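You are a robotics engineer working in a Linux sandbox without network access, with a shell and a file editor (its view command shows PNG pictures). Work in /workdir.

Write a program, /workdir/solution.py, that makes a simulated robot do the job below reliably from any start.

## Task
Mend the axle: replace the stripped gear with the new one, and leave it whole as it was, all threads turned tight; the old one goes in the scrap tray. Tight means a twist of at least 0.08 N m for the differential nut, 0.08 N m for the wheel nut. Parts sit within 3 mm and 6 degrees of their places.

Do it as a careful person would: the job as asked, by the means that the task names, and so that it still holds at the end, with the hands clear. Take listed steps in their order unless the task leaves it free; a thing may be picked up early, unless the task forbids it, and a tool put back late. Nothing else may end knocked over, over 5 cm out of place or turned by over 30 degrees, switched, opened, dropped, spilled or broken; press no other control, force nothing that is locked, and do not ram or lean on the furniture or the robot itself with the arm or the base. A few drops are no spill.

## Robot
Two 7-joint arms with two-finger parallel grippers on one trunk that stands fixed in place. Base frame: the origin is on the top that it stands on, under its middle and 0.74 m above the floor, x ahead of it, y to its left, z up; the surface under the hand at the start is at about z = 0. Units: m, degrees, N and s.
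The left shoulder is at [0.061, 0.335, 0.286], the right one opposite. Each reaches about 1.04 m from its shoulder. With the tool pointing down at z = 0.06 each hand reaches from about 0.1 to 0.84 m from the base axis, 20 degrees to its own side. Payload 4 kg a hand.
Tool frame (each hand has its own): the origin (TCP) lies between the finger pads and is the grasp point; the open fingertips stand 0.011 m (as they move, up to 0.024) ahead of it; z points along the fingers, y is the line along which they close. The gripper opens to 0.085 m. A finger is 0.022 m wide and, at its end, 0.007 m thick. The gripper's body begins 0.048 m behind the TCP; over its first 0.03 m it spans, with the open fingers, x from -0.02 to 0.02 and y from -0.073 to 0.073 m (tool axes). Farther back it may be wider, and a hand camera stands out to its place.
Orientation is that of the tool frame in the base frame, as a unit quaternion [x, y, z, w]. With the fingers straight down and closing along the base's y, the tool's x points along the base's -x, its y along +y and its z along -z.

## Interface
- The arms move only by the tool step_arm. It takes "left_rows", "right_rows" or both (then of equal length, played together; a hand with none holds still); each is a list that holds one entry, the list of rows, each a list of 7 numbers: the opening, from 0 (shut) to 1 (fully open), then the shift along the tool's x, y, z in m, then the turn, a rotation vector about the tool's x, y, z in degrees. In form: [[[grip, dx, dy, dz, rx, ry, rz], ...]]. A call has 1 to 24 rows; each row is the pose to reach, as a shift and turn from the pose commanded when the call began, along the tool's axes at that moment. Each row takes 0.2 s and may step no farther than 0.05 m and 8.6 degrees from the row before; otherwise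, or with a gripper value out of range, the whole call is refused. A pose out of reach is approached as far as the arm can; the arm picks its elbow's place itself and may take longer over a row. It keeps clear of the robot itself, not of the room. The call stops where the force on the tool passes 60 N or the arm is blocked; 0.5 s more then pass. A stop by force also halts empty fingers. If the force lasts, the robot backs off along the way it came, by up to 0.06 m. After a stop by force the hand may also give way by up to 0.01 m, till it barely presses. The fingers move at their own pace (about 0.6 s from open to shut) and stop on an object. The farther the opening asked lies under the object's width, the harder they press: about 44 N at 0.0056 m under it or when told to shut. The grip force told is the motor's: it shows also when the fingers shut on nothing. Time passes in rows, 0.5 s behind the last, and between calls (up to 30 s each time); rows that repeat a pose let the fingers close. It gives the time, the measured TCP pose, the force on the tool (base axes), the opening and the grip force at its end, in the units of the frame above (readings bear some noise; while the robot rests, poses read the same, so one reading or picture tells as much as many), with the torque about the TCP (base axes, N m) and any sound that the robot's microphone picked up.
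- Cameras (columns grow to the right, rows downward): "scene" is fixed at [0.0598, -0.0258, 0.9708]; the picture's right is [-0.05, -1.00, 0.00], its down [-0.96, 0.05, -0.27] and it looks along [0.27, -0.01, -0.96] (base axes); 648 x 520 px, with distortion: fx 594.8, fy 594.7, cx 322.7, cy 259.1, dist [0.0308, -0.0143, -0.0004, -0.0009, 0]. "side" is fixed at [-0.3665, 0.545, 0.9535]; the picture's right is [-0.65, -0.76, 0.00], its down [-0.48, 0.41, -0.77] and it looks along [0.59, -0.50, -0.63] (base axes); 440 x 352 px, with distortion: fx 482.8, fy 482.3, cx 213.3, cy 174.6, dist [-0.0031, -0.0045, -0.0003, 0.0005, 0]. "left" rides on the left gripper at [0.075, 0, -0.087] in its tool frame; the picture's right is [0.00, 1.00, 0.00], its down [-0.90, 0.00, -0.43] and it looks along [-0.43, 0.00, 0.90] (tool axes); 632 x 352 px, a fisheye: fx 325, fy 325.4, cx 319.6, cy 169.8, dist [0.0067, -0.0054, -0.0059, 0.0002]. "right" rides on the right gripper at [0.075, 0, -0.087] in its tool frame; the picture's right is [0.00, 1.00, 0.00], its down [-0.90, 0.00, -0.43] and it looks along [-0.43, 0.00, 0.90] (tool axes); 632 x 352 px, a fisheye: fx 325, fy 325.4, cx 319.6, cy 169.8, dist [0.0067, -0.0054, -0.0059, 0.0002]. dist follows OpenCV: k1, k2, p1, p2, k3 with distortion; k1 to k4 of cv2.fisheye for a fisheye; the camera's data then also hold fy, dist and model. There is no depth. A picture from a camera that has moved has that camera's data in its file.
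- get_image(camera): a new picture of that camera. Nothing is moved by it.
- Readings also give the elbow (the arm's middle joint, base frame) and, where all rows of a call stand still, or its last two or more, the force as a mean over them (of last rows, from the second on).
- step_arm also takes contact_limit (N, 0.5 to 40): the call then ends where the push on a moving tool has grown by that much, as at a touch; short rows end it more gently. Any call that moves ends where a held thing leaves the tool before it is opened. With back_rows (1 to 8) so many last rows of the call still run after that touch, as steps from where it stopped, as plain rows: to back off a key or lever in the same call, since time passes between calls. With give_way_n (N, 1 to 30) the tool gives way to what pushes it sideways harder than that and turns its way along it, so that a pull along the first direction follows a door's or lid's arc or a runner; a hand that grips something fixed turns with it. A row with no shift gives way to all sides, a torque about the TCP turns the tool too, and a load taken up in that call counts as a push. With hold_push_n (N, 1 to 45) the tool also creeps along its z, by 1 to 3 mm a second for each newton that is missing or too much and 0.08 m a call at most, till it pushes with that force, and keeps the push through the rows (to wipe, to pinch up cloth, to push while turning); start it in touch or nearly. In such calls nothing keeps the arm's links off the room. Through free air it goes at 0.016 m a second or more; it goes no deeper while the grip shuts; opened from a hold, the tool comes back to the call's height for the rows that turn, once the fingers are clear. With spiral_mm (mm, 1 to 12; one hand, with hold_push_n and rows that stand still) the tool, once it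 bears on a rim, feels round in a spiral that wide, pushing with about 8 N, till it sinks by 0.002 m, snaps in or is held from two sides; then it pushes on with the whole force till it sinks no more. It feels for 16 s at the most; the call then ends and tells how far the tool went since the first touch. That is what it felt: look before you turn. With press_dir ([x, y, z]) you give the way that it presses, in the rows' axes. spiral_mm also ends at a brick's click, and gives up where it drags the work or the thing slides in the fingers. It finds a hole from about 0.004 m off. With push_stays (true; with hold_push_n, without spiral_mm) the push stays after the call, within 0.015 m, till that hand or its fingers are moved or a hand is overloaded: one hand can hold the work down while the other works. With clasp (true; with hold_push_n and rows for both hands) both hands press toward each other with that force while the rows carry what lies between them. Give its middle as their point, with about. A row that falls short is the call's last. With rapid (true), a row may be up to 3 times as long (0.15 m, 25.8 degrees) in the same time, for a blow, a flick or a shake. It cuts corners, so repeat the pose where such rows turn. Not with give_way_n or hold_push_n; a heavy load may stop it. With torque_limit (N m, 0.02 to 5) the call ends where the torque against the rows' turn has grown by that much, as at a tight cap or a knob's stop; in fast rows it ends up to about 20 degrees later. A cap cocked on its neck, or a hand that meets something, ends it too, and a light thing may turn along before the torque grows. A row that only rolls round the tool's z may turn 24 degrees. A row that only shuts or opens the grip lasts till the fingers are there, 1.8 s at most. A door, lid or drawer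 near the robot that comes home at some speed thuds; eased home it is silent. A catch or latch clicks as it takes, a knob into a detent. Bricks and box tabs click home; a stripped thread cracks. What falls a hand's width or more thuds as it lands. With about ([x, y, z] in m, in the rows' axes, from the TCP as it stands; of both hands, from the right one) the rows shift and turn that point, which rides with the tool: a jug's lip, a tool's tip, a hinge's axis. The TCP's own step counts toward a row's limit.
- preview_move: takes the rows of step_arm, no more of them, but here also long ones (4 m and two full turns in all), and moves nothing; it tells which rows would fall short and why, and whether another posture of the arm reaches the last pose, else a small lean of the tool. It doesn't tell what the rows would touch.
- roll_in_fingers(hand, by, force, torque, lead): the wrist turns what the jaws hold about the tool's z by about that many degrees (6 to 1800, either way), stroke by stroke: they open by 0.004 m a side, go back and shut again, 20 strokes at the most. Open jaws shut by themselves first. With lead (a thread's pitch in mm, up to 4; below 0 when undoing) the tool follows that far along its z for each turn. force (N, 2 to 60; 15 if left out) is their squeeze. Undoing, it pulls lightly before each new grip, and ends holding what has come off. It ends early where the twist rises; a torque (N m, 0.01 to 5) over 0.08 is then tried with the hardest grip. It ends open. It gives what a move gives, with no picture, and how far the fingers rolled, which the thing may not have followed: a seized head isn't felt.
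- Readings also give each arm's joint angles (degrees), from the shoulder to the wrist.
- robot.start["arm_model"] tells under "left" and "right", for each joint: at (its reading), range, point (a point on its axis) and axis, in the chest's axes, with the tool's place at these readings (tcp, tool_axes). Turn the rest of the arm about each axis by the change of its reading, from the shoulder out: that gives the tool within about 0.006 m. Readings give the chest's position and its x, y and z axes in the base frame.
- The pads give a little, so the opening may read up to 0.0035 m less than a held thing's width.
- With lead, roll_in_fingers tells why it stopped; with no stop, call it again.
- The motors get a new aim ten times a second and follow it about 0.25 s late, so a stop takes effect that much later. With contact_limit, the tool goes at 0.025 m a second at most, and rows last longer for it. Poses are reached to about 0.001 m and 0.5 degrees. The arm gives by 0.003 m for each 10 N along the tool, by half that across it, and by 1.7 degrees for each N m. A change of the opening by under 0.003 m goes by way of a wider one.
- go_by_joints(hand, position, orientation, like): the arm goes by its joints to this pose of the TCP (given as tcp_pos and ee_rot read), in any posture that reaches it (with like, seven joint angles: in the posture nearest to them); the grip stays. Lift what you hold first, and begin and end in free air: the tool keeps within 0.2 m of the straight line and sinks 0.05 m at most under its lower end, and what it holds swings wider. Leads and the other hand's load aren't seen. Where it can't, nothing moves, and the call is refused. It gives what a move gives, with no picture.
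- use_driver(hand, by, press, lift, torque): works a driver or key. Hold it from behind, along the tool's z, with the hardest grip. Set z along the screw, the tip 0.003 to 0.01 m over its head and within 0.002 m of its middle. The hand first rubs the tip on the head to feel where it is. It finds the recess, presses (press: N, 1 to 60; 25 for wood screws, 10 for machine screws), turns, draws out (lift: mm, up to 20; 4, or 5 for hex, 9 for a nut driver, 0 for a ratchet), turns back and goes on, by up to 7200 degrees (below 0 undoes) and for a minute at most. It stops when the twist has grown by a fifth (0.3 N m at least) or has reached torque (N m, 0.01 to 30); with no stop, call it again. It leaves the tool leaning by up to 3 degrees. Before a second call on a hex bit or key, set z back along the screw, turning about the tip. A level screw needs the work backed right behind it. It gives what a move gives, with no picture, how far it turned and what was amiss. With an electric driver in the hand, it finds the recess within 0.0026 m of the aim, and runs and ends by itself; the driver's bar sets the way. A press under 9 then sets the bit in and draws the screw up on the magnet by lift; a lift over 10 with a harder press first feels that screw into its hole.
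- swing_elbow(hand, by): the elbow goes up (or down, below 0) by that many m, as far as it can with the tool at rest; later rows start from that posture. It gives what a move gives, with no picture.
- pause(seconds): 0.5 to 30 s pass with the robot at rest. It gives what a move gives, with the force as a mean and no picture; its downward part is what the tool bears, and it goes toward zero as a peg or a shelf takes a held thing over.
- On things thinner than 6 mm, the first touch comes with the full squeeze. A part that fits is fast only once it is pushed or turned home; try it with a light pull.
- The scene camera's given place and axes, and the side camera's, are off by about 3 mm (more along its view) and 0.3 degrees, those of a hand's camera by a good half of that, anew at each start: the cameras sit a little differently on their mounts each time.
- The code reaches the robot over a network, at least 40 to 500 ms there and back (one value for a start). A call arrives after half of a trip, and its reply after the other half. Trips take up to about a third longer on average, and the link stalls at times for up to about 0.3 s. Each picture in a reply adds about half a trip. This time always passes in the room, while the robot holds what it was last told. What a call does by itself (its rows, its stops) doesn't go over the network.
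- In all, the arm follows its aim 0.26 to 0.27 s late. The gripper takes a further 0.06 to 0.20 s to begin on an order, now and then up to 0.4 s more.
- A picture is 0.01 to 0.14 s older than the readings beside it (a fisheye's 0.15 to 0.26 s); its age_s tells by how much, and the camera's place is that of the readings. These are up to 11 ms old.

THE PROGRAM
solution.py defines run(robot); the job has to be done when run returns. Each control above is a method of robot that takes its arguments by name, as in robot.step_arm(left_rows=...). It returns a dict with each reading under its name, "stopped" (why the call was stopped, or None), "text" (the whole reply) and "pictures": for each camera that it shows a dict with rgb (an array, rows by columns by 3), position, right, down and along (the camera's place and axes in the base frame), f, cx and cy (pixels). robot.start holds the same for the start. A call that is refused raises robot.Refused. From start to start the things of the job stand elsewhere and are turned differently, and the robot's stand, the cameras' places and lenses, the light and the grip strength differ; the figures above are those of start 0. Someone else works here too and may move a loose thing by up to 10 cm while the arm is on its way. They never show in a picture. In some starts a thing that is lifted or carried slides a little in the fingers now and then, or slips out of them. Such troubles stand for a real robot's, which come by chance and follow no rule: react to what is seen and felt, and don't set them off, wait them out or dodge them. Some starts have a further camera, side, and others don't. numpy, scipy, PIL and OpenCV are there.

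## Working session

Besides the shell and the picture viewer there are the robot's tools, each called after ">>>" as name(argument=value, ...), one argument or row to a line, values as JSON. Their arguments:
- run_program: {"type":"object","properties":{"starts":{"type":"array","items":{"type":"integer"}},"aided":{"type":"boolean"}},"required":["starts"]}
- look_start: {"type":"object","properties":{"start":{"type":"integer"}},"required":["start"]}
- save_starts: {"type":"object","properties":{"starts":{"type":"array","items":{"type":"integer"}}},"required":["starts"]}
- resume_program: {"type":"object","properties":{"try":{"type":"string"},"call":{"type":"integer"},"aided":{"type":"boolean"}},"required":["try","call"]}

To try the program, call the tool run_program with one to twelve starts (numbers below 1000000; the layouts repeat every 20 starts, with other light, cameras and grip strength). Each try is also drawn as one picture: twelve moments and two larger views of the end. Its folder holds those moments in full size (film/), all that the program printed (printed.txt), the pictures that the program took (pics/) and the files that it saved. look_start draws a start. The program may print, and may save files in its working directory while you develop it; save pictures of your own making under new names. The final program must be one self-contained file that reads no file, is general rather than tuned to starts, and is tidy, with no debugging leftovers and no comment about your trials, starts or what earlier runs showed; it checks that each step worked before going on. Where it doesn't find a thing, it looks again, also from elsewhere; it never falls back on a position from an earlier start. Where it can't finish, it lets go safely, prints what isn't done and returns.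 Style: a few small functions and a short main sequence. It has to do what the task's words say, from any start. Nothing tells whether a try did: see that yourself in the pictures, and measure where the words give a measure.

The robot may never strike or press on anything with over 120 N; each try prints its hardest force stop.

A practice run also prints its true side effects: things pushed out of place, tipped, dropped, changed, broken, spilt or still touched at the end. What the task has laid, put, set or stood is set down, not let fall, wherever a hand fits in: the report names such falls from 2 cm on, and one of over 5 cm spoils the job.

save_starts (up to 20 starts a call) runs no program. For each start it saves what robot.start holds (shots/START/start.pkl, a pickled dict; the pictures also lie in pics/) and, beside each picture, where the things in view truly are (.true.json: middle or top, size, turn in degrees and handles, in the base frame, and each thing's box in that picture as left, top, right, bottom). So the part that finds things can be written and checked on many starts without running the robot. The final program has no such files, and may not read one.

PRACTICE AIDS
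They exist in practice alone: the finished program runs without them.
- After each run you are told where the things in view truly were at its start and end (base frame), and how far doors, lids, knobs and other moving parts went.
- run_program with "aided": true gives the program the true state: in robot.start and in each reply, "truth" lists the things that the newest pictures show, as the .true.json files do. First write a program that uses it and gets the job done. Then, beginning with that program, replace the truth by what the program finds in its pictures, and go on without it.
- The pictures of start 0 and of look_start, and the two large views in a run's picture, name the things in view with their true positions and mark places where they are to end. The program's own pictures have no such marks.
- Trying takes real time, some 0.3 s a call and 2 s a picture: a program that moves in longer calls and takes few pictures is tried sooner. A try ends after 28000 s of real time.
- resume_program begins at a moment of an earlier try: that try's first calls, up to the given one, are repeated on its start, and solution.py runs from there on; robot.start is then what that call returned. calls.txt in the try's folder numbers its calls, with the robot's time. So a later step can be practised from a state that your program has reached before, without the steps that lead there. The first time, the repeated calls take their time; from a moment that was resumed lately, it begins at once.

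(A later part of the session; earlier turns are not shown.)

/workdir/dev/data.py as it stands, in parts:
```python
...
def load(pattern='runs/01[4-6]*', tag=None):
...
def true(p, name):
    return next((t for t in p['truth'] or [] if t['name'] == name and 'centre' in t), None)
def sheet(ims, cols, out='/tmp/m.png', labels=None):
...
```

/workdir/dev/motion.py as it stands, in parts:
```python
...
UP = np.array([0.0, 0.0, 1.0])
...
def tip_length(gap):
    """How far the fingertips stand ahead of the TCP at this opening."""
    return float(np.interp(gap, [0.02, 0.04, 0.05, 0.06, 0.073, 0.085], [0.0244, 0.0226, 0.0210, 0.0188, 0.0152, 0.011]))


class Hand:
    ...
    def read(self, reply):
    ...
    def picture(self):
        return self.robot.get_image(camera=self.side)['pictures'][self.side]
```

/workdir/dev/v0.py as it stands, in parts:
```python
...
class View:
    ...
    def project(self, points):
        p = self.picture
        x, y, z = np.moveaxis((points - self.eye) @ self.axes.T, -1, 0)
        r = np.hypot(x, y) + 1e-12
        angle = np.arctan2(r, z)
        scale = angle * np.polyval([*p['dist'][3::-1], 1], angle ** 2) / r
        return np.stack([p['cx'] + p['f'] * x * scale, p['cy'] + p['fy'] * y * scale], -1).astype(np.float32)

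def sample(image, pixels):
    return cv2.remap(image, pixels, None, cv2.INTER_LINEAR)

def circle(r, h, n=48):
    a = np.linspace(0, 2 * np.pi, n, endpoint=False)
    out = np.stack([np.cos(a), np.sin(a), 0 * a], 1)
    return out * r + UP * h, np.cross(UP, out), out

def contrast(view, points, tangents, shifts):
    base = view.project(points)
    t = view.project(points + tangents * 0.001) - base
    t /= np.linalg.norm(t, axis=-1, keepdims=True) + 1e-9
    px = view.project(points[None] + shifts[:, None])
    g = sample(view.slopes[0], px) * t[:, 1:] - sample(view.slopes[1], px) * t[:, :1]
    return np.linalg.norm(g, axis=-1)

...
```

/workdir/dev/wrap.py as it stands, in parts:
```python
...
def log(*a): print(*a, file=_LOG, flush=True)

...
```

View /tmp/m.png

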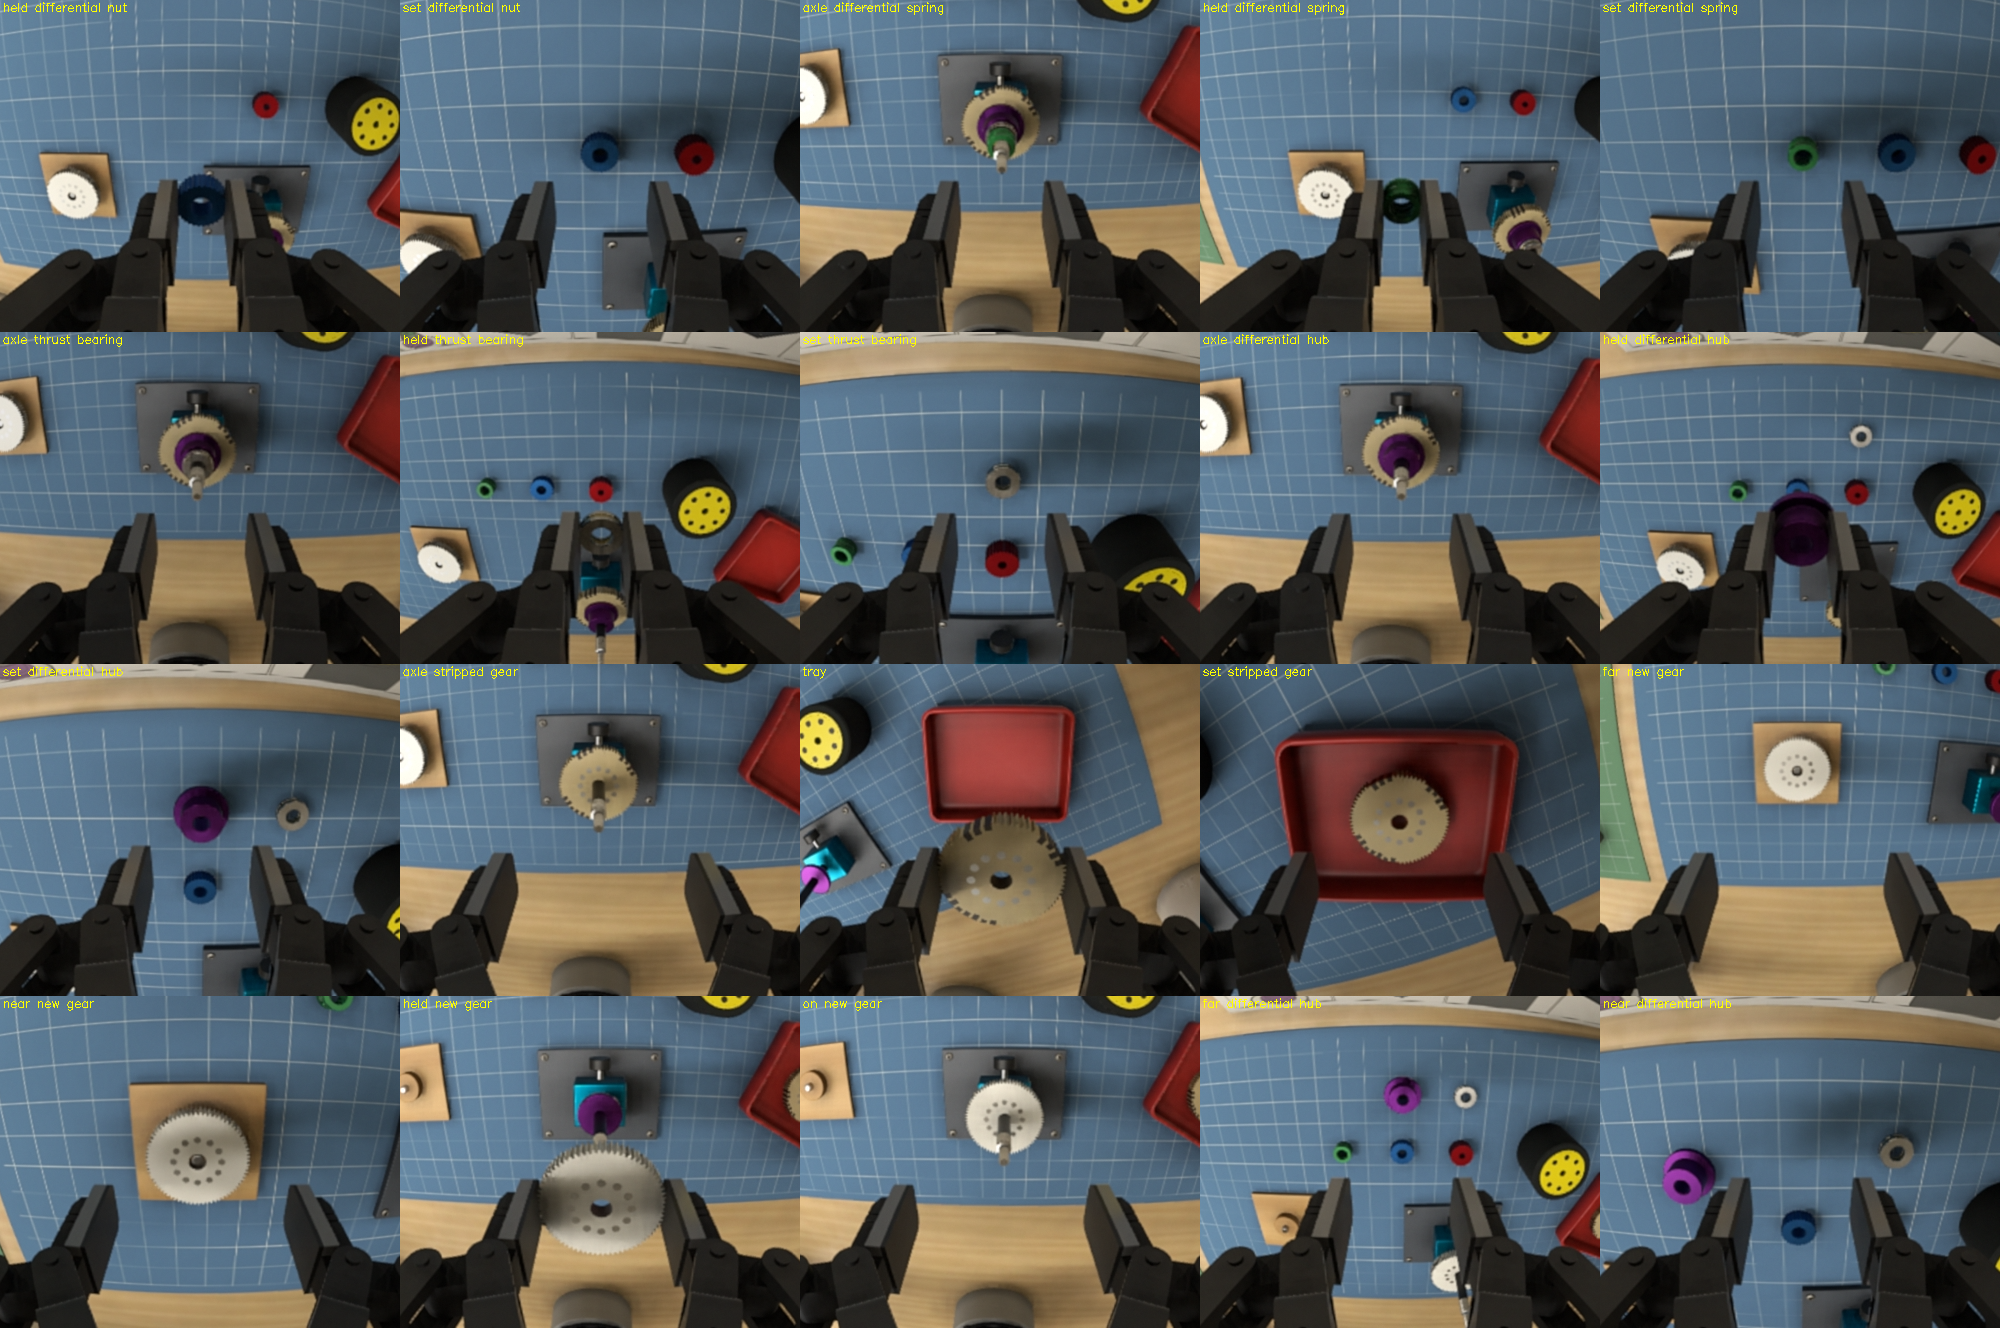

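View /tmp/m2.png

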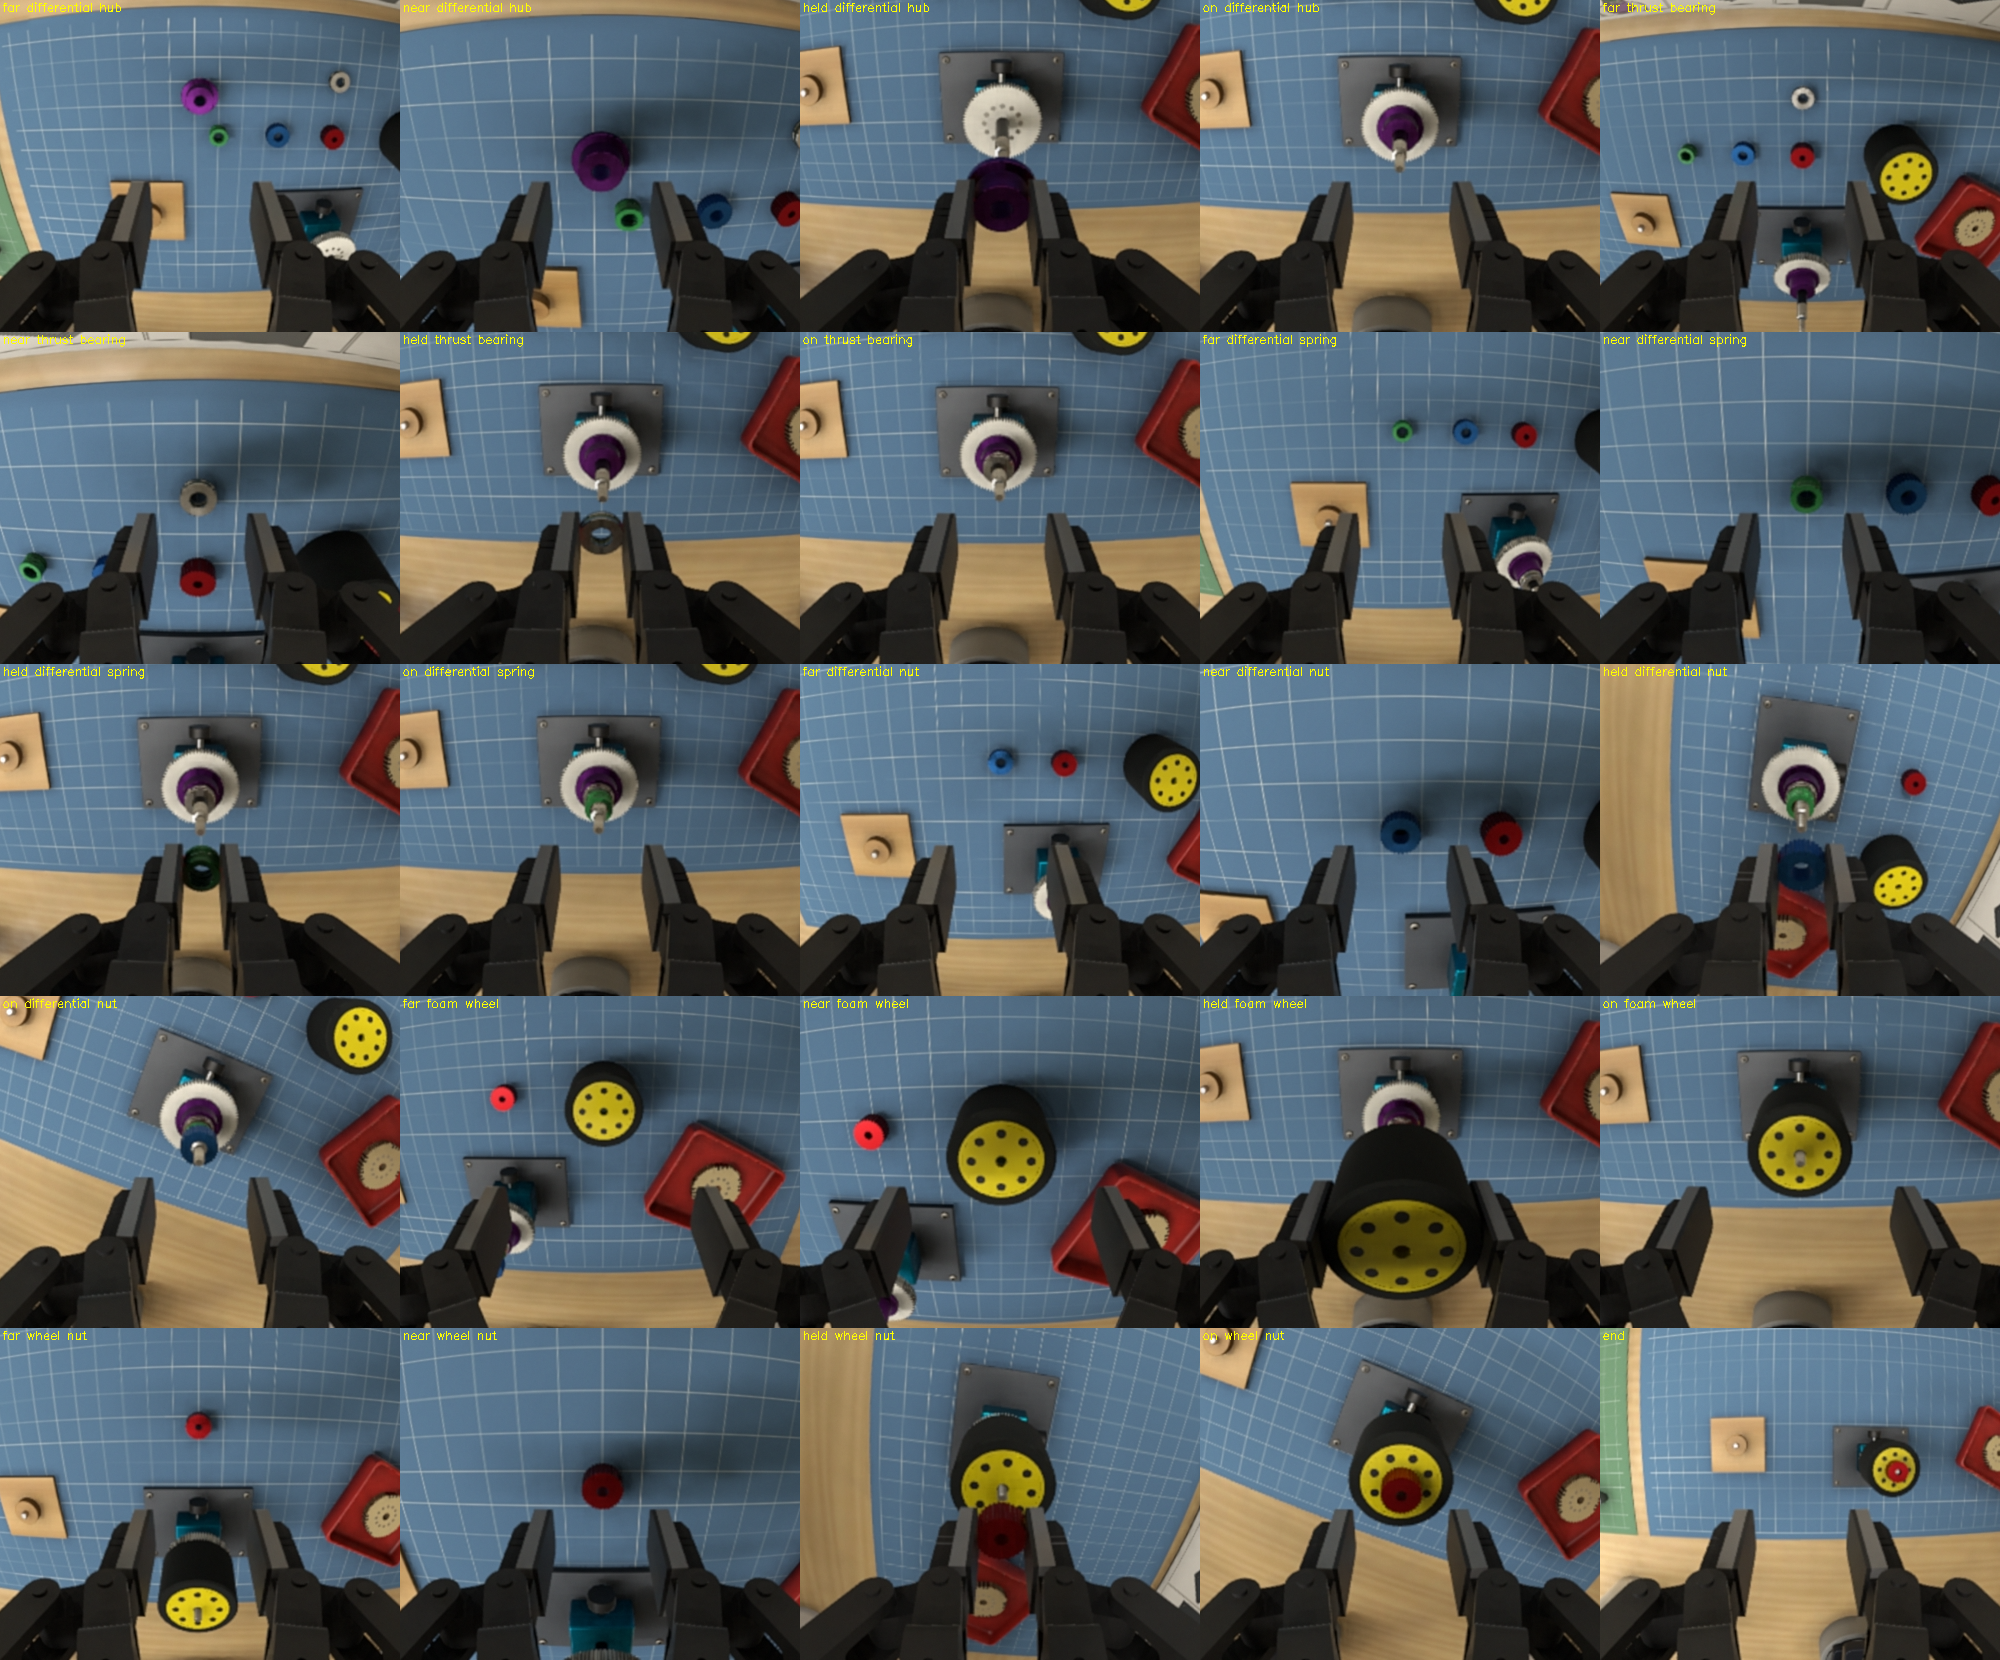

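```bash
cd /workdir/dev; python t1.py; python - <<'E'
from data import *
p=next(load('runs/016_start11','far differential hub'))
print({k:(v if k!='rgb' else v.shape) for k,v in p['pic'].items()})
for t in p['truth']: print(t)
E
```

```text
014_start3 r [21.1 21.1 21.1 21.1] axle err [-0.29 -0.33] t [ 0.56 -0.26  1.4 ] w [ 0.15 -0.08 -0.02] res 0.7
015_start1 r [21.1 21.  21.  21. ] axle err [0.18 0.61] t [ 0.81  0.28 -0.16] w [0.05 0.18 0.1 ] res 2.9
015_start2 r [21.4 21.3 21.2 21.2] axle err [-0.66  0.33] t [-1.82 -0.48  1.53] w [ 0.15 -0.11 -0.1 ] res 1.4
015_start4 r [21.1 21.  20.9 21. ] axle err [-0.05 -0.49] t [-1.3  -1.02  1.58] w [ 0.17 -0.12 -0.07] res 2.4
015_start9 r [21.3 21.1 21.  21.3] axle err [-0.59 -0.79] t [ 0.51 -0.71  0.72] w [ 0.05 -0.03  0.  ] res 0.7
016_start10 r [20.9 20.8 20.7 20.9] axle err [ 0.05 -0.03] t [-0.51 -1.26 -0.32] w [-0.09 -0.18 -0.1 ] res 0.8
016_start11 r [21.3 21.3 21.3 21.3] axle err [ 0.26 -0.03] t [-0.79 -0.37  1.66] w [ 0.18 -0.05 -0.04] res 0.7
016_start12 r [21.4 21.4 21.4 21.3] axle err [0.32 0.31] t [-0.6  -0.38  2.76] w [0.31 0.12 0.05] res 1.6
016_start13 r [21.  20.9 20.9 21. ] axle err [ 0.5  -0.32] t [-0.47 -0.46 -0.26] w [-0.03 -0.17 -0.09] res 1.3
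016_start14 r [21.  20.8 20.8 21. ] axle err [-0.38  0.49] t [ 1.1   0.39 -0.24] w [-0.02 -0.17 -0.06] res 1.2
016_start15 r [21.3 21.4 21.4 21.2] axle err [0.3  0.39] t [ 0.56 -2.63  1.86] w [ 0.09 -0.05 -0.03] res 1.7
016_start16 r [21.2 21.2 21.2 21.2] axle err [-0.13 -0.38] t [ 0.26 -1.52  0.89] w [0.02 0.17 0.09] res 1.0
016_start17 r [21.1 20.8 20.8 21.1] axle err [0.07 0.59] t [ 0.07  0.58 -0.59] w [-0.03 -0.15 -0.07] res 1.2
016_start5 r [21.1 21.1 21.2 21.1] axle err [ 0.7 -0.2] t [1.57 0.91 0.75] w [ 0.12 -0.16 -0.04] res 1.3
016_start6 r [21.  21.  21.  21.1] axle err [-0.25  0.57] t [1.24 0.74 0.06] w [ 0.04 -0.11 -0.03] res 0.7
016_start7 r [21.2 21.2 21.2 21.2] axle err [-0.26 -0.54] t [-0.96 -0.23  1.92] w [ 0.2  -0.08 -0.06] res 1.1
016_start8 r [20.9 20.8 20.8 20.9] axle err [-0.14  0.33] t [0.53 2.04 0.45] w [0.14 0.05 0.03] res 0.8
{'position': array([0.5029, 0.0413, 0.2557]), 'right': array([-3.e-04, -1.e+00,  7.e-04]), 'down': array([-9.022e-01,  7.000e-04,  4.313e-01]), 'along': array([-4.313e-01, -5.000e-04, -9.022e-01]), 'f': 325.0, 'cx': 319.6, 'cy': 169.8, 'fy': 325.4, 'dist': array([ 0.0067, -0.0054, -0.0059,  0.0002]), 'model': 'fisheye', 'age_s': 0.23, 'rgb': (352, 632, 3)}
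{'name': 'new gear', 'centre': [0.283, -0.01, 0.056], 'size': [0.049, 0.049, 0.008], 'yaw': -90.0, 'tilt': 0, 'foot_top_z': [0.052, 0.06]}
{'name': 'differential hub', 'centre': [0.427, 0.04, 0.01], 'size': [0.03, 0.03, 0.016], 'yaw': -90.0, 'tilt': 0, 'foot_top_z': [0.002, 0.018]}
{'name': 'thrust bearing', 'centre': [0.427, -0.011, 0.005], 'size': [0.018, 0.018, 0.006], 'yaw': -90.0, 'tilt': 0, 'foot_top_z': [0.002, 0.008]}
{'name': 'differential spring', 'centre': [0.378, 0.091, 0.008], 'size': [0.015, 0.015, 0.011], 'yaw': -91.0, 'tilt': 0, 'foot_top_z': [0.002, 0.013]}
{'name': 'foam wheel', 'centre': [0.377, -0.09, 0.024], 'size': [0.054, 0.054, 0.044], 'yaw': -90.0, 'tilt': 0, 'foot_top_z': [0.002, 0.046]}
{'name': 'differential nut', 'centre': [0.378, 0.04, 0.007], 'size': [0.02, 0.02, 0.009], 'yaw': -166.0, 'tilt': 0, 'foot_top_z': [0.002, 0.011]}
{'name': 'wheel nut', 'centre': [0.377, -0.01, 0.008], 'size': [0.02, 0.02, 0.012], 'yaw': -166.0, 'tilt': 0, 'foot_top_z': [0.002, 0.014]}
{'name': 'stripped gear', 'centre': [0.292, -0.195, 0.01], 'size': [0.049, 0.049, 0.008], 'yaw': -115.0, 'tilt': 0, 'foot_top_z': [0.006, 0.014]}
{'name': 'scrap tray', 'top': [0.293, -0.194, 0.006], 'size': [0.1, 0.08], 'yaw': 65.0}
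{'name': 'leaflet', 'centre': [0.592, -0.034, 0.133], 'size': [0.42, 0.193, 0.265], 'yaw': -92.0, 'tilt': 0, 'foot_top_z': [0.0, 0.265]}
{'name': 'scrap tray', 'centre': [0.293, -0.194, 0.013], 'size': [0.11, 0.09, 0.022], 'yaw': -115.0, 'tilt': 0, 'foot_top_z': [0.002, 0.024]}
{'name': 'small bearing carrier', 'centre': [0.31, 0.38, 0.008], 'size': [0.021, 0.021, 0.012], 'yaw': -90.0, 'tilt': 0, 'foot_top_z': [0.002, 0.014]}
{'name': 'drive cup', 'centre': [0.383, 0.42, 0.015], 'size': [0.018, 0.018, 0.026], 'yaw': -90.0, 'tilt': 0, 'foot_top_z': [0.002, 0.028]}
{'name': 'small bearing carrier', 'centre': [0.31, 0.435, 0.008], 'size': [0.021, 0.021, 0.012], 'yaw': -90.0, 'tilt': 0, 'foot_top_z': [0.002, 0.014]}
{'name': 'upper gear case', 'centre': [0.228, 0.409, 0.013], 'size': [0.112, 0.054, 0.022], 'yaw': -90.0, 'tilt': 0, 'foot_top_z': [0.002, 0.024]}
```

```bash
cd /workdir/dev; python - <<'E'
from data import *
ims=[];lab=[]
from v0 import *
for run in ('016_start5','016_start13','015_start2'):
  for p in load('runs/'+run,'near'):
    n=p['tag'][5:]; t=true(p,n)
    if t is None: continue
    v=View(p['pic']); c=v.project(np.array(t['centre'])).astype(int)
    s=70 if ('gear' in n or 'foam' in n) else 35
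    im=cv2.copyMakeBorder(p['pic']['rgb'],80,80,80,80,0)[c[1]-s+80:c[1]+s+80,c[0]-s+80:c[0]+s+80]
    im=(255*(im/255.)**0.6).astype(np.uint8)
    ims.append(cv2.resize(im,(240,240),interpolation=cv2.INTER_CUBIC)); lab.append(p['id'])
sheet(ims[:21],7,labels=lab)
E
```

```text
(no output)
```

View /tmp/m.png

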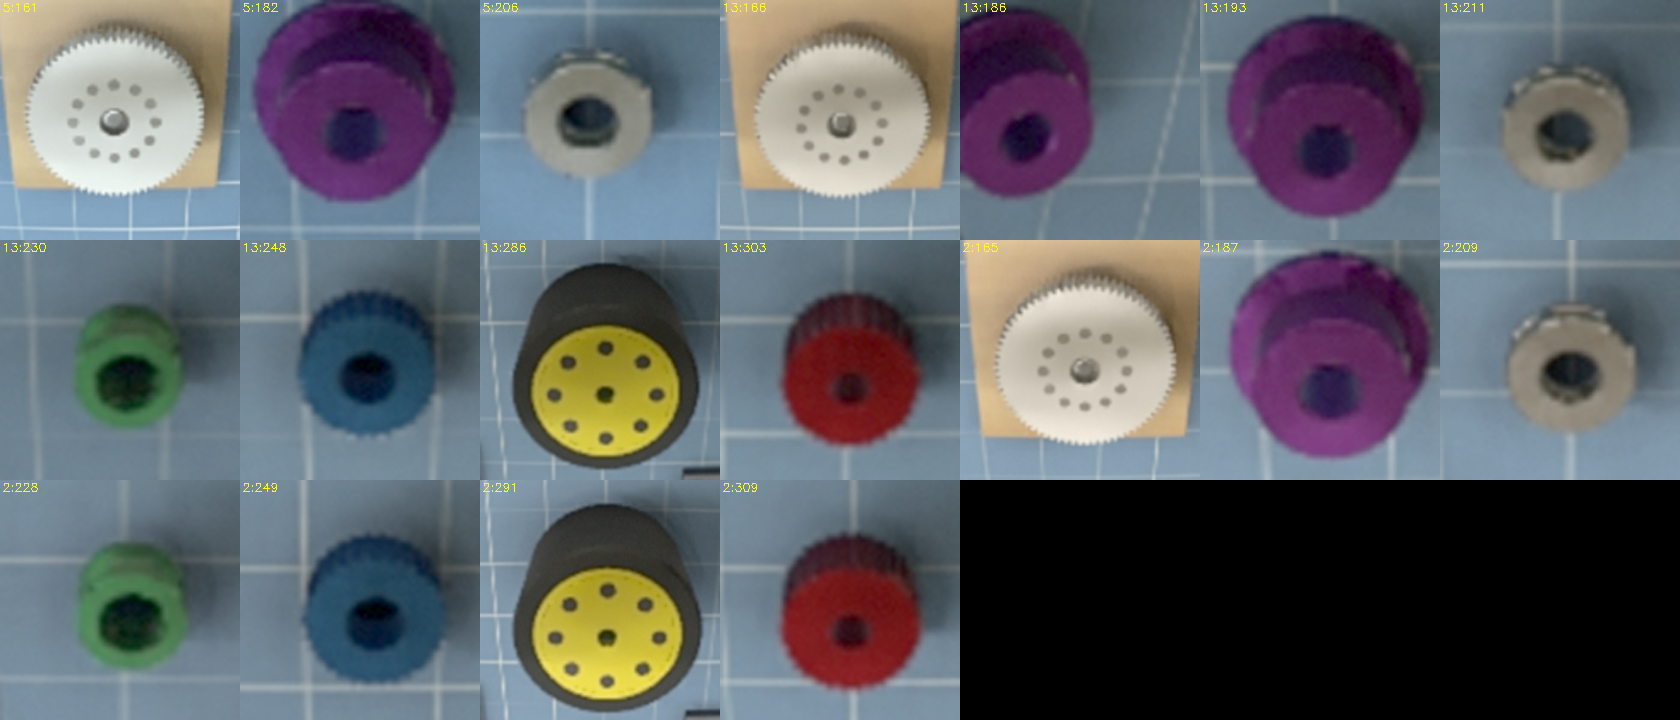

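```bash
cd /workdir/dev; cat > t2.py <<'E'
from data import *; from v0 import *
np.set_printoptions(suppress=True, precision=2, linewidth=200)
mounts = pickle.load(open('/tmp/mounts.pkl','rb'))
RING = {'new gear':(0.016,0.021),'stripped gear':(0.016,0.020),'differential hub':(0.006,0.009),'thrust bearing':(0.0055,0.0075),'differential spring':(0.0055,0.0065),'differential nut':(0.0055,0.008),'wheel nut':(0.004,0.008),'foam wheel':(0.006,0.011)}
out = {}; mats = {}
def uv(c):
    l = np.log(c + 6.0); return np.stack([l[...,0]-l[...,1], l[...,2]-l[...,1], l.mean(-1)], -1)
for p in load(tag=lambda t: t.split()[0] in ('survey','far','near','set','on','axle','held')):
    if p['cam']!='left': continue
    v = View(p['pic'], mounts[p['run']])
    if p['tag']=='survey':
        ax = np.array(true(p,'foam wheel')['centre'])
        g = np.stack(np.meshgrid(np.linspace(-0.08,0.18,40), np.linspace(-0.28,0.28,60), [0]),-1)[:,:,0] + [ax[0],ax[1],0.002]
        mats[p['run']] = np.median(uv(sample(v.rgb, v.project(g)).reshape(-1,3).astype(float)),0)
        print(p['run'], mats[p['run']])
    kind = p['tag'].split()[0]
    for n,(a,b) in RING.items():
        t = true(p,n)
        if t is None or t['tilt']>3: continue
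        if kind in ('on','axle','held') and p['tag'][len(kind)+1:]!=n: continue
        if kind not in ('on','axle','held') and t['foot_top_z'][0]>0.02 and not (kind=='survey' and 'foam' in n): continue
        c = np.array([*t['centre'][:2], t['foot_top_z'][1]])
        P = np.stack([circle(r,0,24)[0] for r in (a,(a+b)/2,b)]) + c
        px = v.project(P)
        if px.min()<5 or px[...,0].max()>625 or (px[...,1].max()>195 and kind!='held'): continue
        col = np.median(uv(sample(v.rgb, px).reshape(-1,3).astype(float)),0) - mats[p['run']]
        out.setdefault((n, kind if kind in ('held',) else 'axle' if kind in ('on','axle') else 'mat'), []).append(col)
for k in sorted(out):
    a = np.array(out[k]); print(k, len(a), 'u', np.percentile(a[:,0],[0,2,50,98,100]), 'v', np.percentile(a[:,1],[0,2,50,98,100]), 'L', np.percentile(a[:,2],[0,50,100]))
E
python t2.py
```

```text
014_start3 [-0.22  0.14  4.57]
015_start1 [-0.25  0.17  4.5 ]
015_start2 [-0.23  0.15  4.81]
015_start4 [-0.22  0.11  4.96]
015_start9 [-0.2   0.14  4.72]
016_start10 [-0.28  0.16  4.98]
016_start11 [-0.24  0.16  4.78]
016_start12 [-0.26  0.2   4.67]
016_start13 [-0.24  0.14  4.64]
016_start14 [-0.23  0.13  4.93]
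016_start15 [-0.21  0.18  4.5 ]
016_start16 [-0.28  0.23  4.57]
016_start17 [-0.21  0.13  4.84]
016_start5 [-0.34  0.22  4.75]
016_start6 [-0.2   0.12  4.78]
016_start7 [-0.17  0.09  4.65]
016_start8 [-0.2   0.1   4.95]
('differential hub', 'axle') 34 u [1.19 1.2  1.24 1.3  1.31] v [0.83 0.83 0.87 0.94 0.94] L [-1.06 -0.87 -0.64]
('differential hub', 'held') 34 u [1.26 1.27 1.34 1.39 1.39] v [0.77 0.78 0.89 0.93 0.93] L [-2.15 -1.68 -1.24]
('differential hub', 'mat') 39 u [1.05 1.06 1.2  1.29 1.29] v [0.68 0.69 0.86 0.9  0.9 ] L [-1.11 -0.43  0.23]
('differential nut', 'axle') 30 u [-0.6  -0.59 -0.54 -0.47 -0.45] v [0.18 0.19 0.22 0.24 0.25] L [-1.23 -1.   -0.74]
('differential nut', 'held') 33 u [-0.65 -0.64 -0.6  -0.5  -0.45] v [0.19 0.19 0.23 0.25 0.26] L [-2.01 -1.47 -1.11]
('differential nut', 'mat') 124 u [-0.61 -0.6  -0.51 -0.26 -0.24] v [-0.03  0.04  0.25  0.29  0.3 ] L [-1.4  -0.52  0.5 ]
('differential spring', 'axle') 33 u [-0.41 -0.41 -0.29 -0.04 -0.03] v [-0.79 -0.79 -0.74 -0.61 -0.6 ] L [-0.84 -0.57 -0.41]
('differential spring', 'held') 33 u [-0.42 -0.39 -0.23  0.14  0.23] v [-0.81 -0.8  -0.72 -0.61 -0.6 ] L [-2.15 -1.82 -1.54]
('differential spring', 'mat') 99 u [-0.56 -0.54 -0.38 -0.03  0.1 ] v [-0.78 -0.78 -0.63 -0.39 -0.33] L [-0.76 -0.29  0.36]
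('foam wheel', 'axle') 5 u [0.34 0.34 0.35 0.36 0.36] v [-2.04 -2.03 -1.91 -1.85 -1.85] L [-0.51 -0.39 -0.28]
('foam wheel', 'held') 31 u [0.35 0.35 0.37 0.37 0.37] v [-1.83 -1.8  -1.66 -1.48 -1.47] L [-1.09 -0.77 -0.39]
('foam wheel', 'mat') 66 u [0.2  0.21 0.34 1.61 1.64] v [-2.17 -2.07 -1.52 -0.51 -0.42] L [-1.17  0.05  0.67]
('new gear', 'axle') 9 u [0.25 0.25 0.28 0.29 0.29] v [-0.26 -0.26 -0.25 -0.24 -0.24] L [0.45 0.56 0.62]
('new gear', 'held') 9 u [0.28 0.28 0.28 0.29 0.29] v [-0.28 -0.28 -0.27 -0.26 -0.26] L [-0.06  0.14  0.18]
('new gear', 'mat') 23 u [0.19 0.2  0.26 0.29 0.29] v [-0.25 -0.25 -0.22 -0.11 -0.1 ] L [0.46 0.65 0.83]
('stripped gear', 'axle') 17 u [0.35 0.35 0.36 0.37 0.37] v [-0.48 -0.48 -0.47 -0.45 -0.44] L [0.01 0.22 0.35]
('stripped gear', 'mat') 37 u [0.34 0.34 0.37 0.39 0.4 ] v [-0.53 -0.52 -0.5  -0.4  -0.39] L [-0.29  0.19  0.56]
('thrust bearing', 'axle') 33 u [0.29 0.3  0.32 0.34 0.36] v [-0.33 -0.33 -0.3  -0.27 -0.27] L [-0.65 -0.37 -0.12]
('thrust bearing', 'held') 33 u [0.3  0.3  0.33 0.38 0.38] v [-0.39 -0.39 -0.35 -0.32 -0.32] L [-1.34 -0.96 -0.49]
('thrust bearing', 'mat') 90 u [0.19 0.21 0.28 0.31 0.32] v [-0.33 -0.31 -0.23 -0.12 -0.1 ] L [-0.51  0.41  1.  ]
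('wheel nut', 'held') 31 u [1.85 1.88 2.07 2.18 2.19] v [-0.22 -0.2  -0.14 -0.09 -0.09] L [-2.42 -1.93 -1.62]
('wheel nut', 'mat') 201 u [1.06 1.28 1.97 2.16 2.18] v [-0.21 -0.18 -0.05  0.01  0.02] L [-1.88 -0.96  0.35]
```

```bash
cd /workdir/dev; cat > t3.py <<'E'
# radial edge profiles to measure rim/bore radii and flange height
from data import *; from v0 import *
np.set_printoptions(suppress=True, precision=2, linewidth=200)
mounts = pickle.load(open('/tmp/mounts.pkl','rb'))
G = {'new gear':(0.024,0.008),'differential hub':(0.011,0.016),'thrust bearing':(0.009,0.006),'differential spring':(0.0076,0.011),'differential nut':(0.0099,0.009),'wheel nut':(0.0099,0.012),'foam wheel':(0.021,0.044),'stripped gear':(0.024,0.008)}
prof = {}; fl = []
rs = np.arange(0.001,0.03,0.0001)
for p in load(tag=lambda t: t.split()[0] in ('near','set')):
    if p['cam']!='left': continue
    n = p['tag'].split(' ',1)[1]; t = true(p,n)
    if t is None: continue
    v = View(p['pic'], mounts[p['run']]); r,h = G[n]
    c = np.array([*t['centre'][:2], t['foot_top_z'][0]])
    if np.linalg.norm(c[:2]-p['r']['left_tcp_pos'][:2])>0.01: continue
    P,T,_ = circle(r,h); s,sc = fit(v,P+c,T,0.003)
    prof.setdefault(n,[]).append([np.sqrt(contrast(v,circle(q,h)[0]+c+s,T,np.zeros((1,3)))).mean() for q in rs])
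    if 'hub' in n: fl.append([[np.sqrt(contrast(v,circle(q,hh)[0]+c+s,T,np.zeros((1,3)))).mean() for q in np.arange(0.014,0.016,0.0002)] for hh in np.arange(0,0.008,0.0005)])
for n,a in prof.items():
    a = np.mean(a,0); pk=[i for i in range(1,len(a)-1) if a[i]>a[i-1] and a[i]>=a[i+1] and a[i]>0.25]
    print(n,[(round(rs[i]*1e3,1),round(float(a[i]),2)) for i in pk])
print(np.mean(fl,0))
E
python t3.py
```

```text
wheel nut [(np.float64(2.3), 0.43), (np.float64(9.6), 0.65), (np.float64(12.8), 0.26)]
foam wheel [(np.float64(2.5), 0.8), (np.float64(12.7), 0.35), (np.float64(16.1), 0.35), (np.float64(21.0), 0.83), (np.float64(26.2), 0.52)]
differential nut [(np.float64(3.9), 0.63), (np.float64(9.8), 0.51), (np.float64(12.3), 0.28)]
differential spring [(np.float64(4.4), 0.71), (np.float64(7.6), 0.43)]
thrust bearing [(np.float64(4.0), 0.74), (np.float64(8.9), 0.4)]
differential hub [(np.float64(4.0), 0.51), (np.float64(11.0), 0.51)]
stripped gear [(np.float64(3.8), 0.88), (np.float64(24.4), 0.6)]
new gear [(np.float64(1.9), 0.38), (np.float64(4.1), 0.59), (np.float64(10.2), 0.29), (np.float64(12.6), 0.32), (np.float64(24.5), 0.47)]
[[0.4  0.42 0.43 0.43 0.42 0.41 0.39 0.37 0.35 0.33]
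 [0.39 0.41 0.43 0.44 0.44 0.43 0.42 0.4  0.37 0.35]
 [0.38 0.41 0.43 0.44 0.45 0.45 0.44 0.42 0.39 0.36]
 [0.37 0.4  0.43 0.45 0.46 0.46 0.46 0.44 0.41 0.38]
 [0.37 0.39 0.42 0.45 0.47 0.47 0.47 0.46 0.43 0.4 ]
 [0.37 0.39 0.42 0.45 0.47 0.48 0.48 0.47 0.44 0.41]
 [0.37 0.39 0.42 0.45 0.47 0.48 0.48 0.47 0.45 0.43]
 [0.37 0.4  0.42 0.44 0.46 0.48 0.48 0.48 0.46 0.44]
 [0.37 0.4  0.43 0.44 0.46 0.47 0.47 0.47 0.46 0.44]
 [0.37 0.4  0.43 0.44 0.46 0.46 0.47 0.47 0.46 0.45]
 [0.38 0.41 0.43 0.44 0.45 0.46 0.46 0.46 0.45 0.44]
 [0.38 0.41 0.43 0.44 0.45 0.46 0.45 0.45 0.45 0.44]
 [0.38 0.41 0.43 0.44 0.45 0.45 0.45 0.45 0.44 0.43]
 [0.38 0.41 0.43 0.44 0.45 0.45 0.45 0.44 0.43 0.42]
 [0.38 0.41 0.42 0.44 0.44 0.44 0.44 0.43 0.42 0.41]
 [0.39 0.41 0.42 0.43 0.44 0.44 0.43 0.42 0.4  0.39]]
```

```bash
cd /workdir/dev; cp parts.py parts_old.py; cp job.py job_old.py; cp motion.py motion_old.py
cat > parts.py <<'E'


class Part:
    """A round part of the axle.

    width: where it is gripped; seat: height of its underside on the axle; clear: how far the fingertips stay
    above its underside; tint: log(red / green) and log(blue / green), less the mat's; rims: (radius, height) of
    the edges that show, the top one first; lead: thread pitch.
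    """

    def __init__(self, name, width, height, bore, seat, clear, tint, rims=None, lead=0.0):
        self.name, self.width, self.height, self.bore, self.seat = name, width, height, bore, seat
        self.tint, self.lead = np.array(tint), lead
        self.rims = rims or [(width / 2, height), (width / 2, 0)]
        self.radius = max(width / 2, self.rims[-1][0])
        self.hold = clear + tip_length(width)
        self.squeeze = width - 0.008
        self.open = min(width + 0.018, 0.078)


OLD_GEAR = Part('stripped gear', 0.0493, 0.008, 0.008, 0.052, 0.0008, (0.37, -0.48))
NEW_GEAR = Part('new gear', 0.0493, 0.008, 0.008, 0.052, 0.0012, (0.26, -0.22))
HUB = Part('hub', 0.0218, 0.016, 0.008, 0.060, 0.006, (1.2, 0.86), rims=[(0.011, 0.016), (0.015, 0.003), (0.015, 0)])
BEARING = Part('thrust bearing', 0.018, 0.006, 0.008, 0.076, 0.0018, (0.29, -0.26))
SPRING = Part('spring', 0.0153, 0.011, 0.009, 0.082, 0.002, (-0.35, -0.65))
DIFF_NUT = Part('differential nut', 0.0196, 0.009, 0.008, 0.094, 0.002, (-0.48, 0.22), lead=0.00125)
WHEEL = Part('wheel', 0.0539, 0.044, 0.005, 0.064, 0.014, (0.34, -1.6), rims=[(0.02105, 0.044)])
WHEEL_NUT = Part('wheel nut', 0.0196, 0.012, 0.005, 0.1087, 0.0025, (1.85, -0.08), lead=0.0008)
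STACK = [HUB, BEARING, SPRING, DIFF_NUT, WHEEL, WHEEL_NUT]

MAT_TINT, TRAY_TINT = np.array([-0.23, 0.15]), np.array([1.35, -0.15])
TRAY_SIZE = np.array([0.11, 0.09])
MAT_Z, TRAY_Z, TRAY_RIM, BLOCK_Z, SHAFT_TOP = 0.002, 0.006, 0.024, 0.015, 0.118
TRAVEL_Z = 0.168
THREAD_TURN = 2160.0
STROKE = 312.0
E
cat > vision.py <<'E'


class View:
    """A picture of a hand's camera, which sits off its given place by mount (in its own axes)."""

    def __init__(self, picture, mount):
        self.lens = picture
        self.axes = np.array([picture[key] for key in ('right', 'down', 'along')])
        self.eye = picture['position'] + mount @ self.axes
        rgb = cv2.GaussianBlur(picture['rgb'].astype(np.float32), (0, 0), 0.8)
        self.slopes = [cv2.Sobel(np.log(rgb + 14), -1, *order, ksize=1) / 2 for order in ((1, 0), (0, 1))]
        tint = np.log((rgb[..., ::2] + 6) / (rgb[..., 1:2] + 6))
        mat = tint[np.linalg.norm(tint - MAT_TINT, axis=-1) < 0.2]
        self.tint = (tint - (np.median(mat, axis=0) if len(mat) > 5000 else MAT_TINT)).astype(np.float32)

    def project(self, points):
        lens = self.lens
        x, y, z = np.moveaxis((points - self.eye) @ self.axes.T, -1, 0)
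        across = np.hypot(x, y) + 1e-12
        angle = np.arctan2(across, z)
        scale = angle * np.polyval([*lens['dist'][3::-1], 1], angle ** 2) / across
        return np.stack([lens['cx'] + lens['f'] * x * scale, lens['cy'] + lens['fy'] * y * scale], -1)

    def sample(self, image, points):
        return cv2.remap(image, self.project(points).astype(np.float32), None, cv2.INTER_LINEAR)

    def likeness(self, points, tint):
        """From 0 to 1: how near the colour at a table of points is to this tint."""
        return np.exp(-4 * np.sum((self.sample(self.tint, points) - tint) ** 2, -1) / (tint @ tint))

    def sharpness(self, points, tangents):
        """The contrast across an outline, for each of several placings of it."""
        middle = points[len(points) // 2]
        along = self.project(middle + tangents * 0.001) - self.project(middle)
        along /= np.linalg.norm(along, axis=-1, keepdims=True) + 1e-9
        slope = self.sample(self.slopes[0], points) * along[:, 1:] - self.sample(self.slopes[1], points) * along[:, :1]
        return np.sqrt(np.linalg.norm(slope, axis=-1))


def grid(x_range, y_range, z, pitch):
    return np.stack(np.meshgrid(np.arange(*x_range, pitch), np.arange(*y_range, pitch), [z]), -1)[:, :, 0]


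def outline(view, part, place):
    """Points and tangents of the part's edges that the camera sees; the top rim comes first."""
    angles = np.linspace(0, 2 * np.pi, RIM_POINTS, endpoint=False)
    outward = np.stack([np.cos(angles), np.sin(angles), 0 * angles], 1)
    points, tangents = [], []
    for radius, height in [*part.rims, (part.bore / 2, part.height)]:
        rim = place + outward * radius + UP * height
        shown = (np.sum((view.eye - rim) * outward, 1) > 0) | (height > 0)
        shown &= np.arange(RIM_POINTS) % (1 if radius > 0.005 else 2) == 0
        points.append(rim[shown])
        tangents.append(np.cross(UP, outward[shown]))
    return np.concatenate(points), np.concatenate(tangents)


def fit(view, part, place, ways):
    """Shift the part's outline by up to once each of these ways to where it matches; returns the place and a score."""
    points, tangents = outline(view, part, place)
    steps = np.stack(np.meshgrid(*[np.linspace(-1, 1, 13)] * len(ways)), -1).reshape(-1, len(ways)) @ ways
    best = np.zeros(3)
    for scale in (1, 1 / 5, 1 / 25):
        shifts = best + steps * scale
        sharpness = view.sharpness(points + shifts[:, None], tangents)
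        best, edges = shifts[sharpness.mean(1).argmax()], sharpness[sharpness.mean(1).argmax()]
    middle = points[:RIM_POINTS].mean(0)
    face = middle + best + (points[None, :RIM_POINTS] - middle) * 0.78
    return place + best, np.percentile(edges, 25), view.likeness(face, part.tint).mean()


def candidates(view, part, level, area):
    pitch = 0.0015
    places = grid(*area, level, pitch)
    like = view.likeness(places + UP * part.height, part.tint)
    size = part.rims[0][0]
    reach = np.arange(-int(1.6 * size / pitch), int(1.6 * size / pitch) + 1) * pitch
    far = np.hypot(*np.meshgrid(reach, reach))
    inside, around = (far > part.bore / 2) & (far < size), far > 1.25 * size
    match = cv2.filter2D(like, -1, inside / inside.sum() - around / around.sum())
    peaks = (match == cv2.dilate(match, np.ones((9, 9)))) & (match > 0.1)
    return places[peaks][np.argsort(-match[peaks])[:6]]


RIM_POINTS = 48
FLAT = np.eye(3)[:2]
E
cat > lib.py <<'E'
from data import *
exec(open('/workdir/dev/motion.py').read() + open('/workdir/dev/parts.py').read() + open('/workdir/dev/vision.py').read())
np.set_printoptions(suppress=True, precision=2, linewidth=200)
TRUE = {HUB: 'differential hub', SPRING: 'differential spring', WHEEL: 'foam wheel'}
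ALL = [OLD_GEAR, NEW_GEAR] + STACK
NAME = {p: TRUE.get(p, p.name) for p in ALL}
BY = {v: k for k, v in NAME.items()}; BY.update({p.name: p for p in ALL})
def foot(t): return np.array([*t['centre'][:2], t['foot_top_z'][0]])
E
cat > t4.py <<'E'
from lib import *
runs = {}
for p in load(tag='calib'): runs.setdefault(p['run'], []).append(p)
cal = {}
for run, ps in runs.items():
    c = foot(true(ps[0], 'foam wheel')); out = []
    for sel in (ps[1:3], [ps[0], ps[3]]):
        views = [View(p['pic'], np.zeros(3)) for p in sel]
        seen = []
        for v in views:
            ray = c + UP * 0.044 - v.eye
            seen.append(fit(v, WHEEL, c, np.array([*FLAT * 0.005, ray / np.linalg.norm(ray) * 0.006]))[0])
        ax = np.array([*np.mean(seen, 0)[:2], c[2]])
        m = np.mean([v.axes @ (ax - s) for v, s in zip(views, seen)], 0)
        out += [(ax - c)[:2] * 1e3, m * 1e3]
        cal.setdefault(run, (m, ax))
    print(run, *out)
pickle.dump(cal, open('/tmp/cal.pkl', 'wb'))
E
python t4.py
```

```text
014_start3 [-0.28 -0.34] [0.73 0.14 1.13] [-0.39 -0.3 ] [0.89 0.25 2.4 ]
015_start1 [0.24 0.63] [0.35 0.5  0.87] [-0.1   0.54] [-0.03  0.34  1.78]
015_start2 [-0.52  0.38] [-1.55 -0.06  2.48] [-0.61  0.48] [-1.24 -0.16  4.29]
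015_start4 [-0.02 -0.59] [-1.01 -0.72 -0.42] [-0.12 -0.2 ] [-0.69 -0.34  1.72]
015_start9 [-0.48 -0.67] [ 0.6  -0.58  1.  ] [-0.59 -0.7 ] [ 0.55 -0.89  3.85]
016_start10 [0.11 0.03] [-0.05 -1.62 -2.17] [0.07 0.08] [ 0.4  -1.56 -1.36]
016_start11 [ 0.3  -0.01] [-0.67  0.18  2.74] [0.16 0.01] [-0.54  0.1   4.29]
016_start12 [0.28 0.35] [-0.92  0.42  3.71] [0.38 0.24] [-1.17  0.74  5.07]
016_start13 [ 0.5  -0.39] [-0.04 -0.62 -0.69] [ 0.43 -0.18] [ 0.3  -0.72  0.99]
016_start14 [-0.5   0.37] [ 1.59  0.26 -0.66] [-0.43  0.65] [1.83 0.13 1.15]
016_start15 [0.39 0.43] [ 0.72 -2.4   1.97] [0.05 0.31] [ 0.78 -2.2   3.44]
016_start16 [-0.14 -0.34] [-0.13 -1.44  1.2 ] [ 0.02 -0.33] [-0.54 -1.56  2.23]
016_start17 [0.22 0.62] [ 0.44  0.54 -0.88] [0.24 0.86] [ 0.81 -0.18  1.59]
016_start5 [ 0.59 -0.34] [1.99 1.27 2.  ] [ 0.47 -0.17] [2.29 1.16 2.73]
016_start6 [-0.19  0.62] [1.55 0.87 0.78] [-0.51  0.45] [1.62 0.69 1.98]
016_start7 [-0.24 -0.54] [-0.82  0.24  2.19] [-0.11 -0.41] [-0.5   0.46  3.57]
016_start8 [-0.07  0.37] [0.39 2.42 0.29] [-0.21  0.39] [0.31 2.49 1.52]
```

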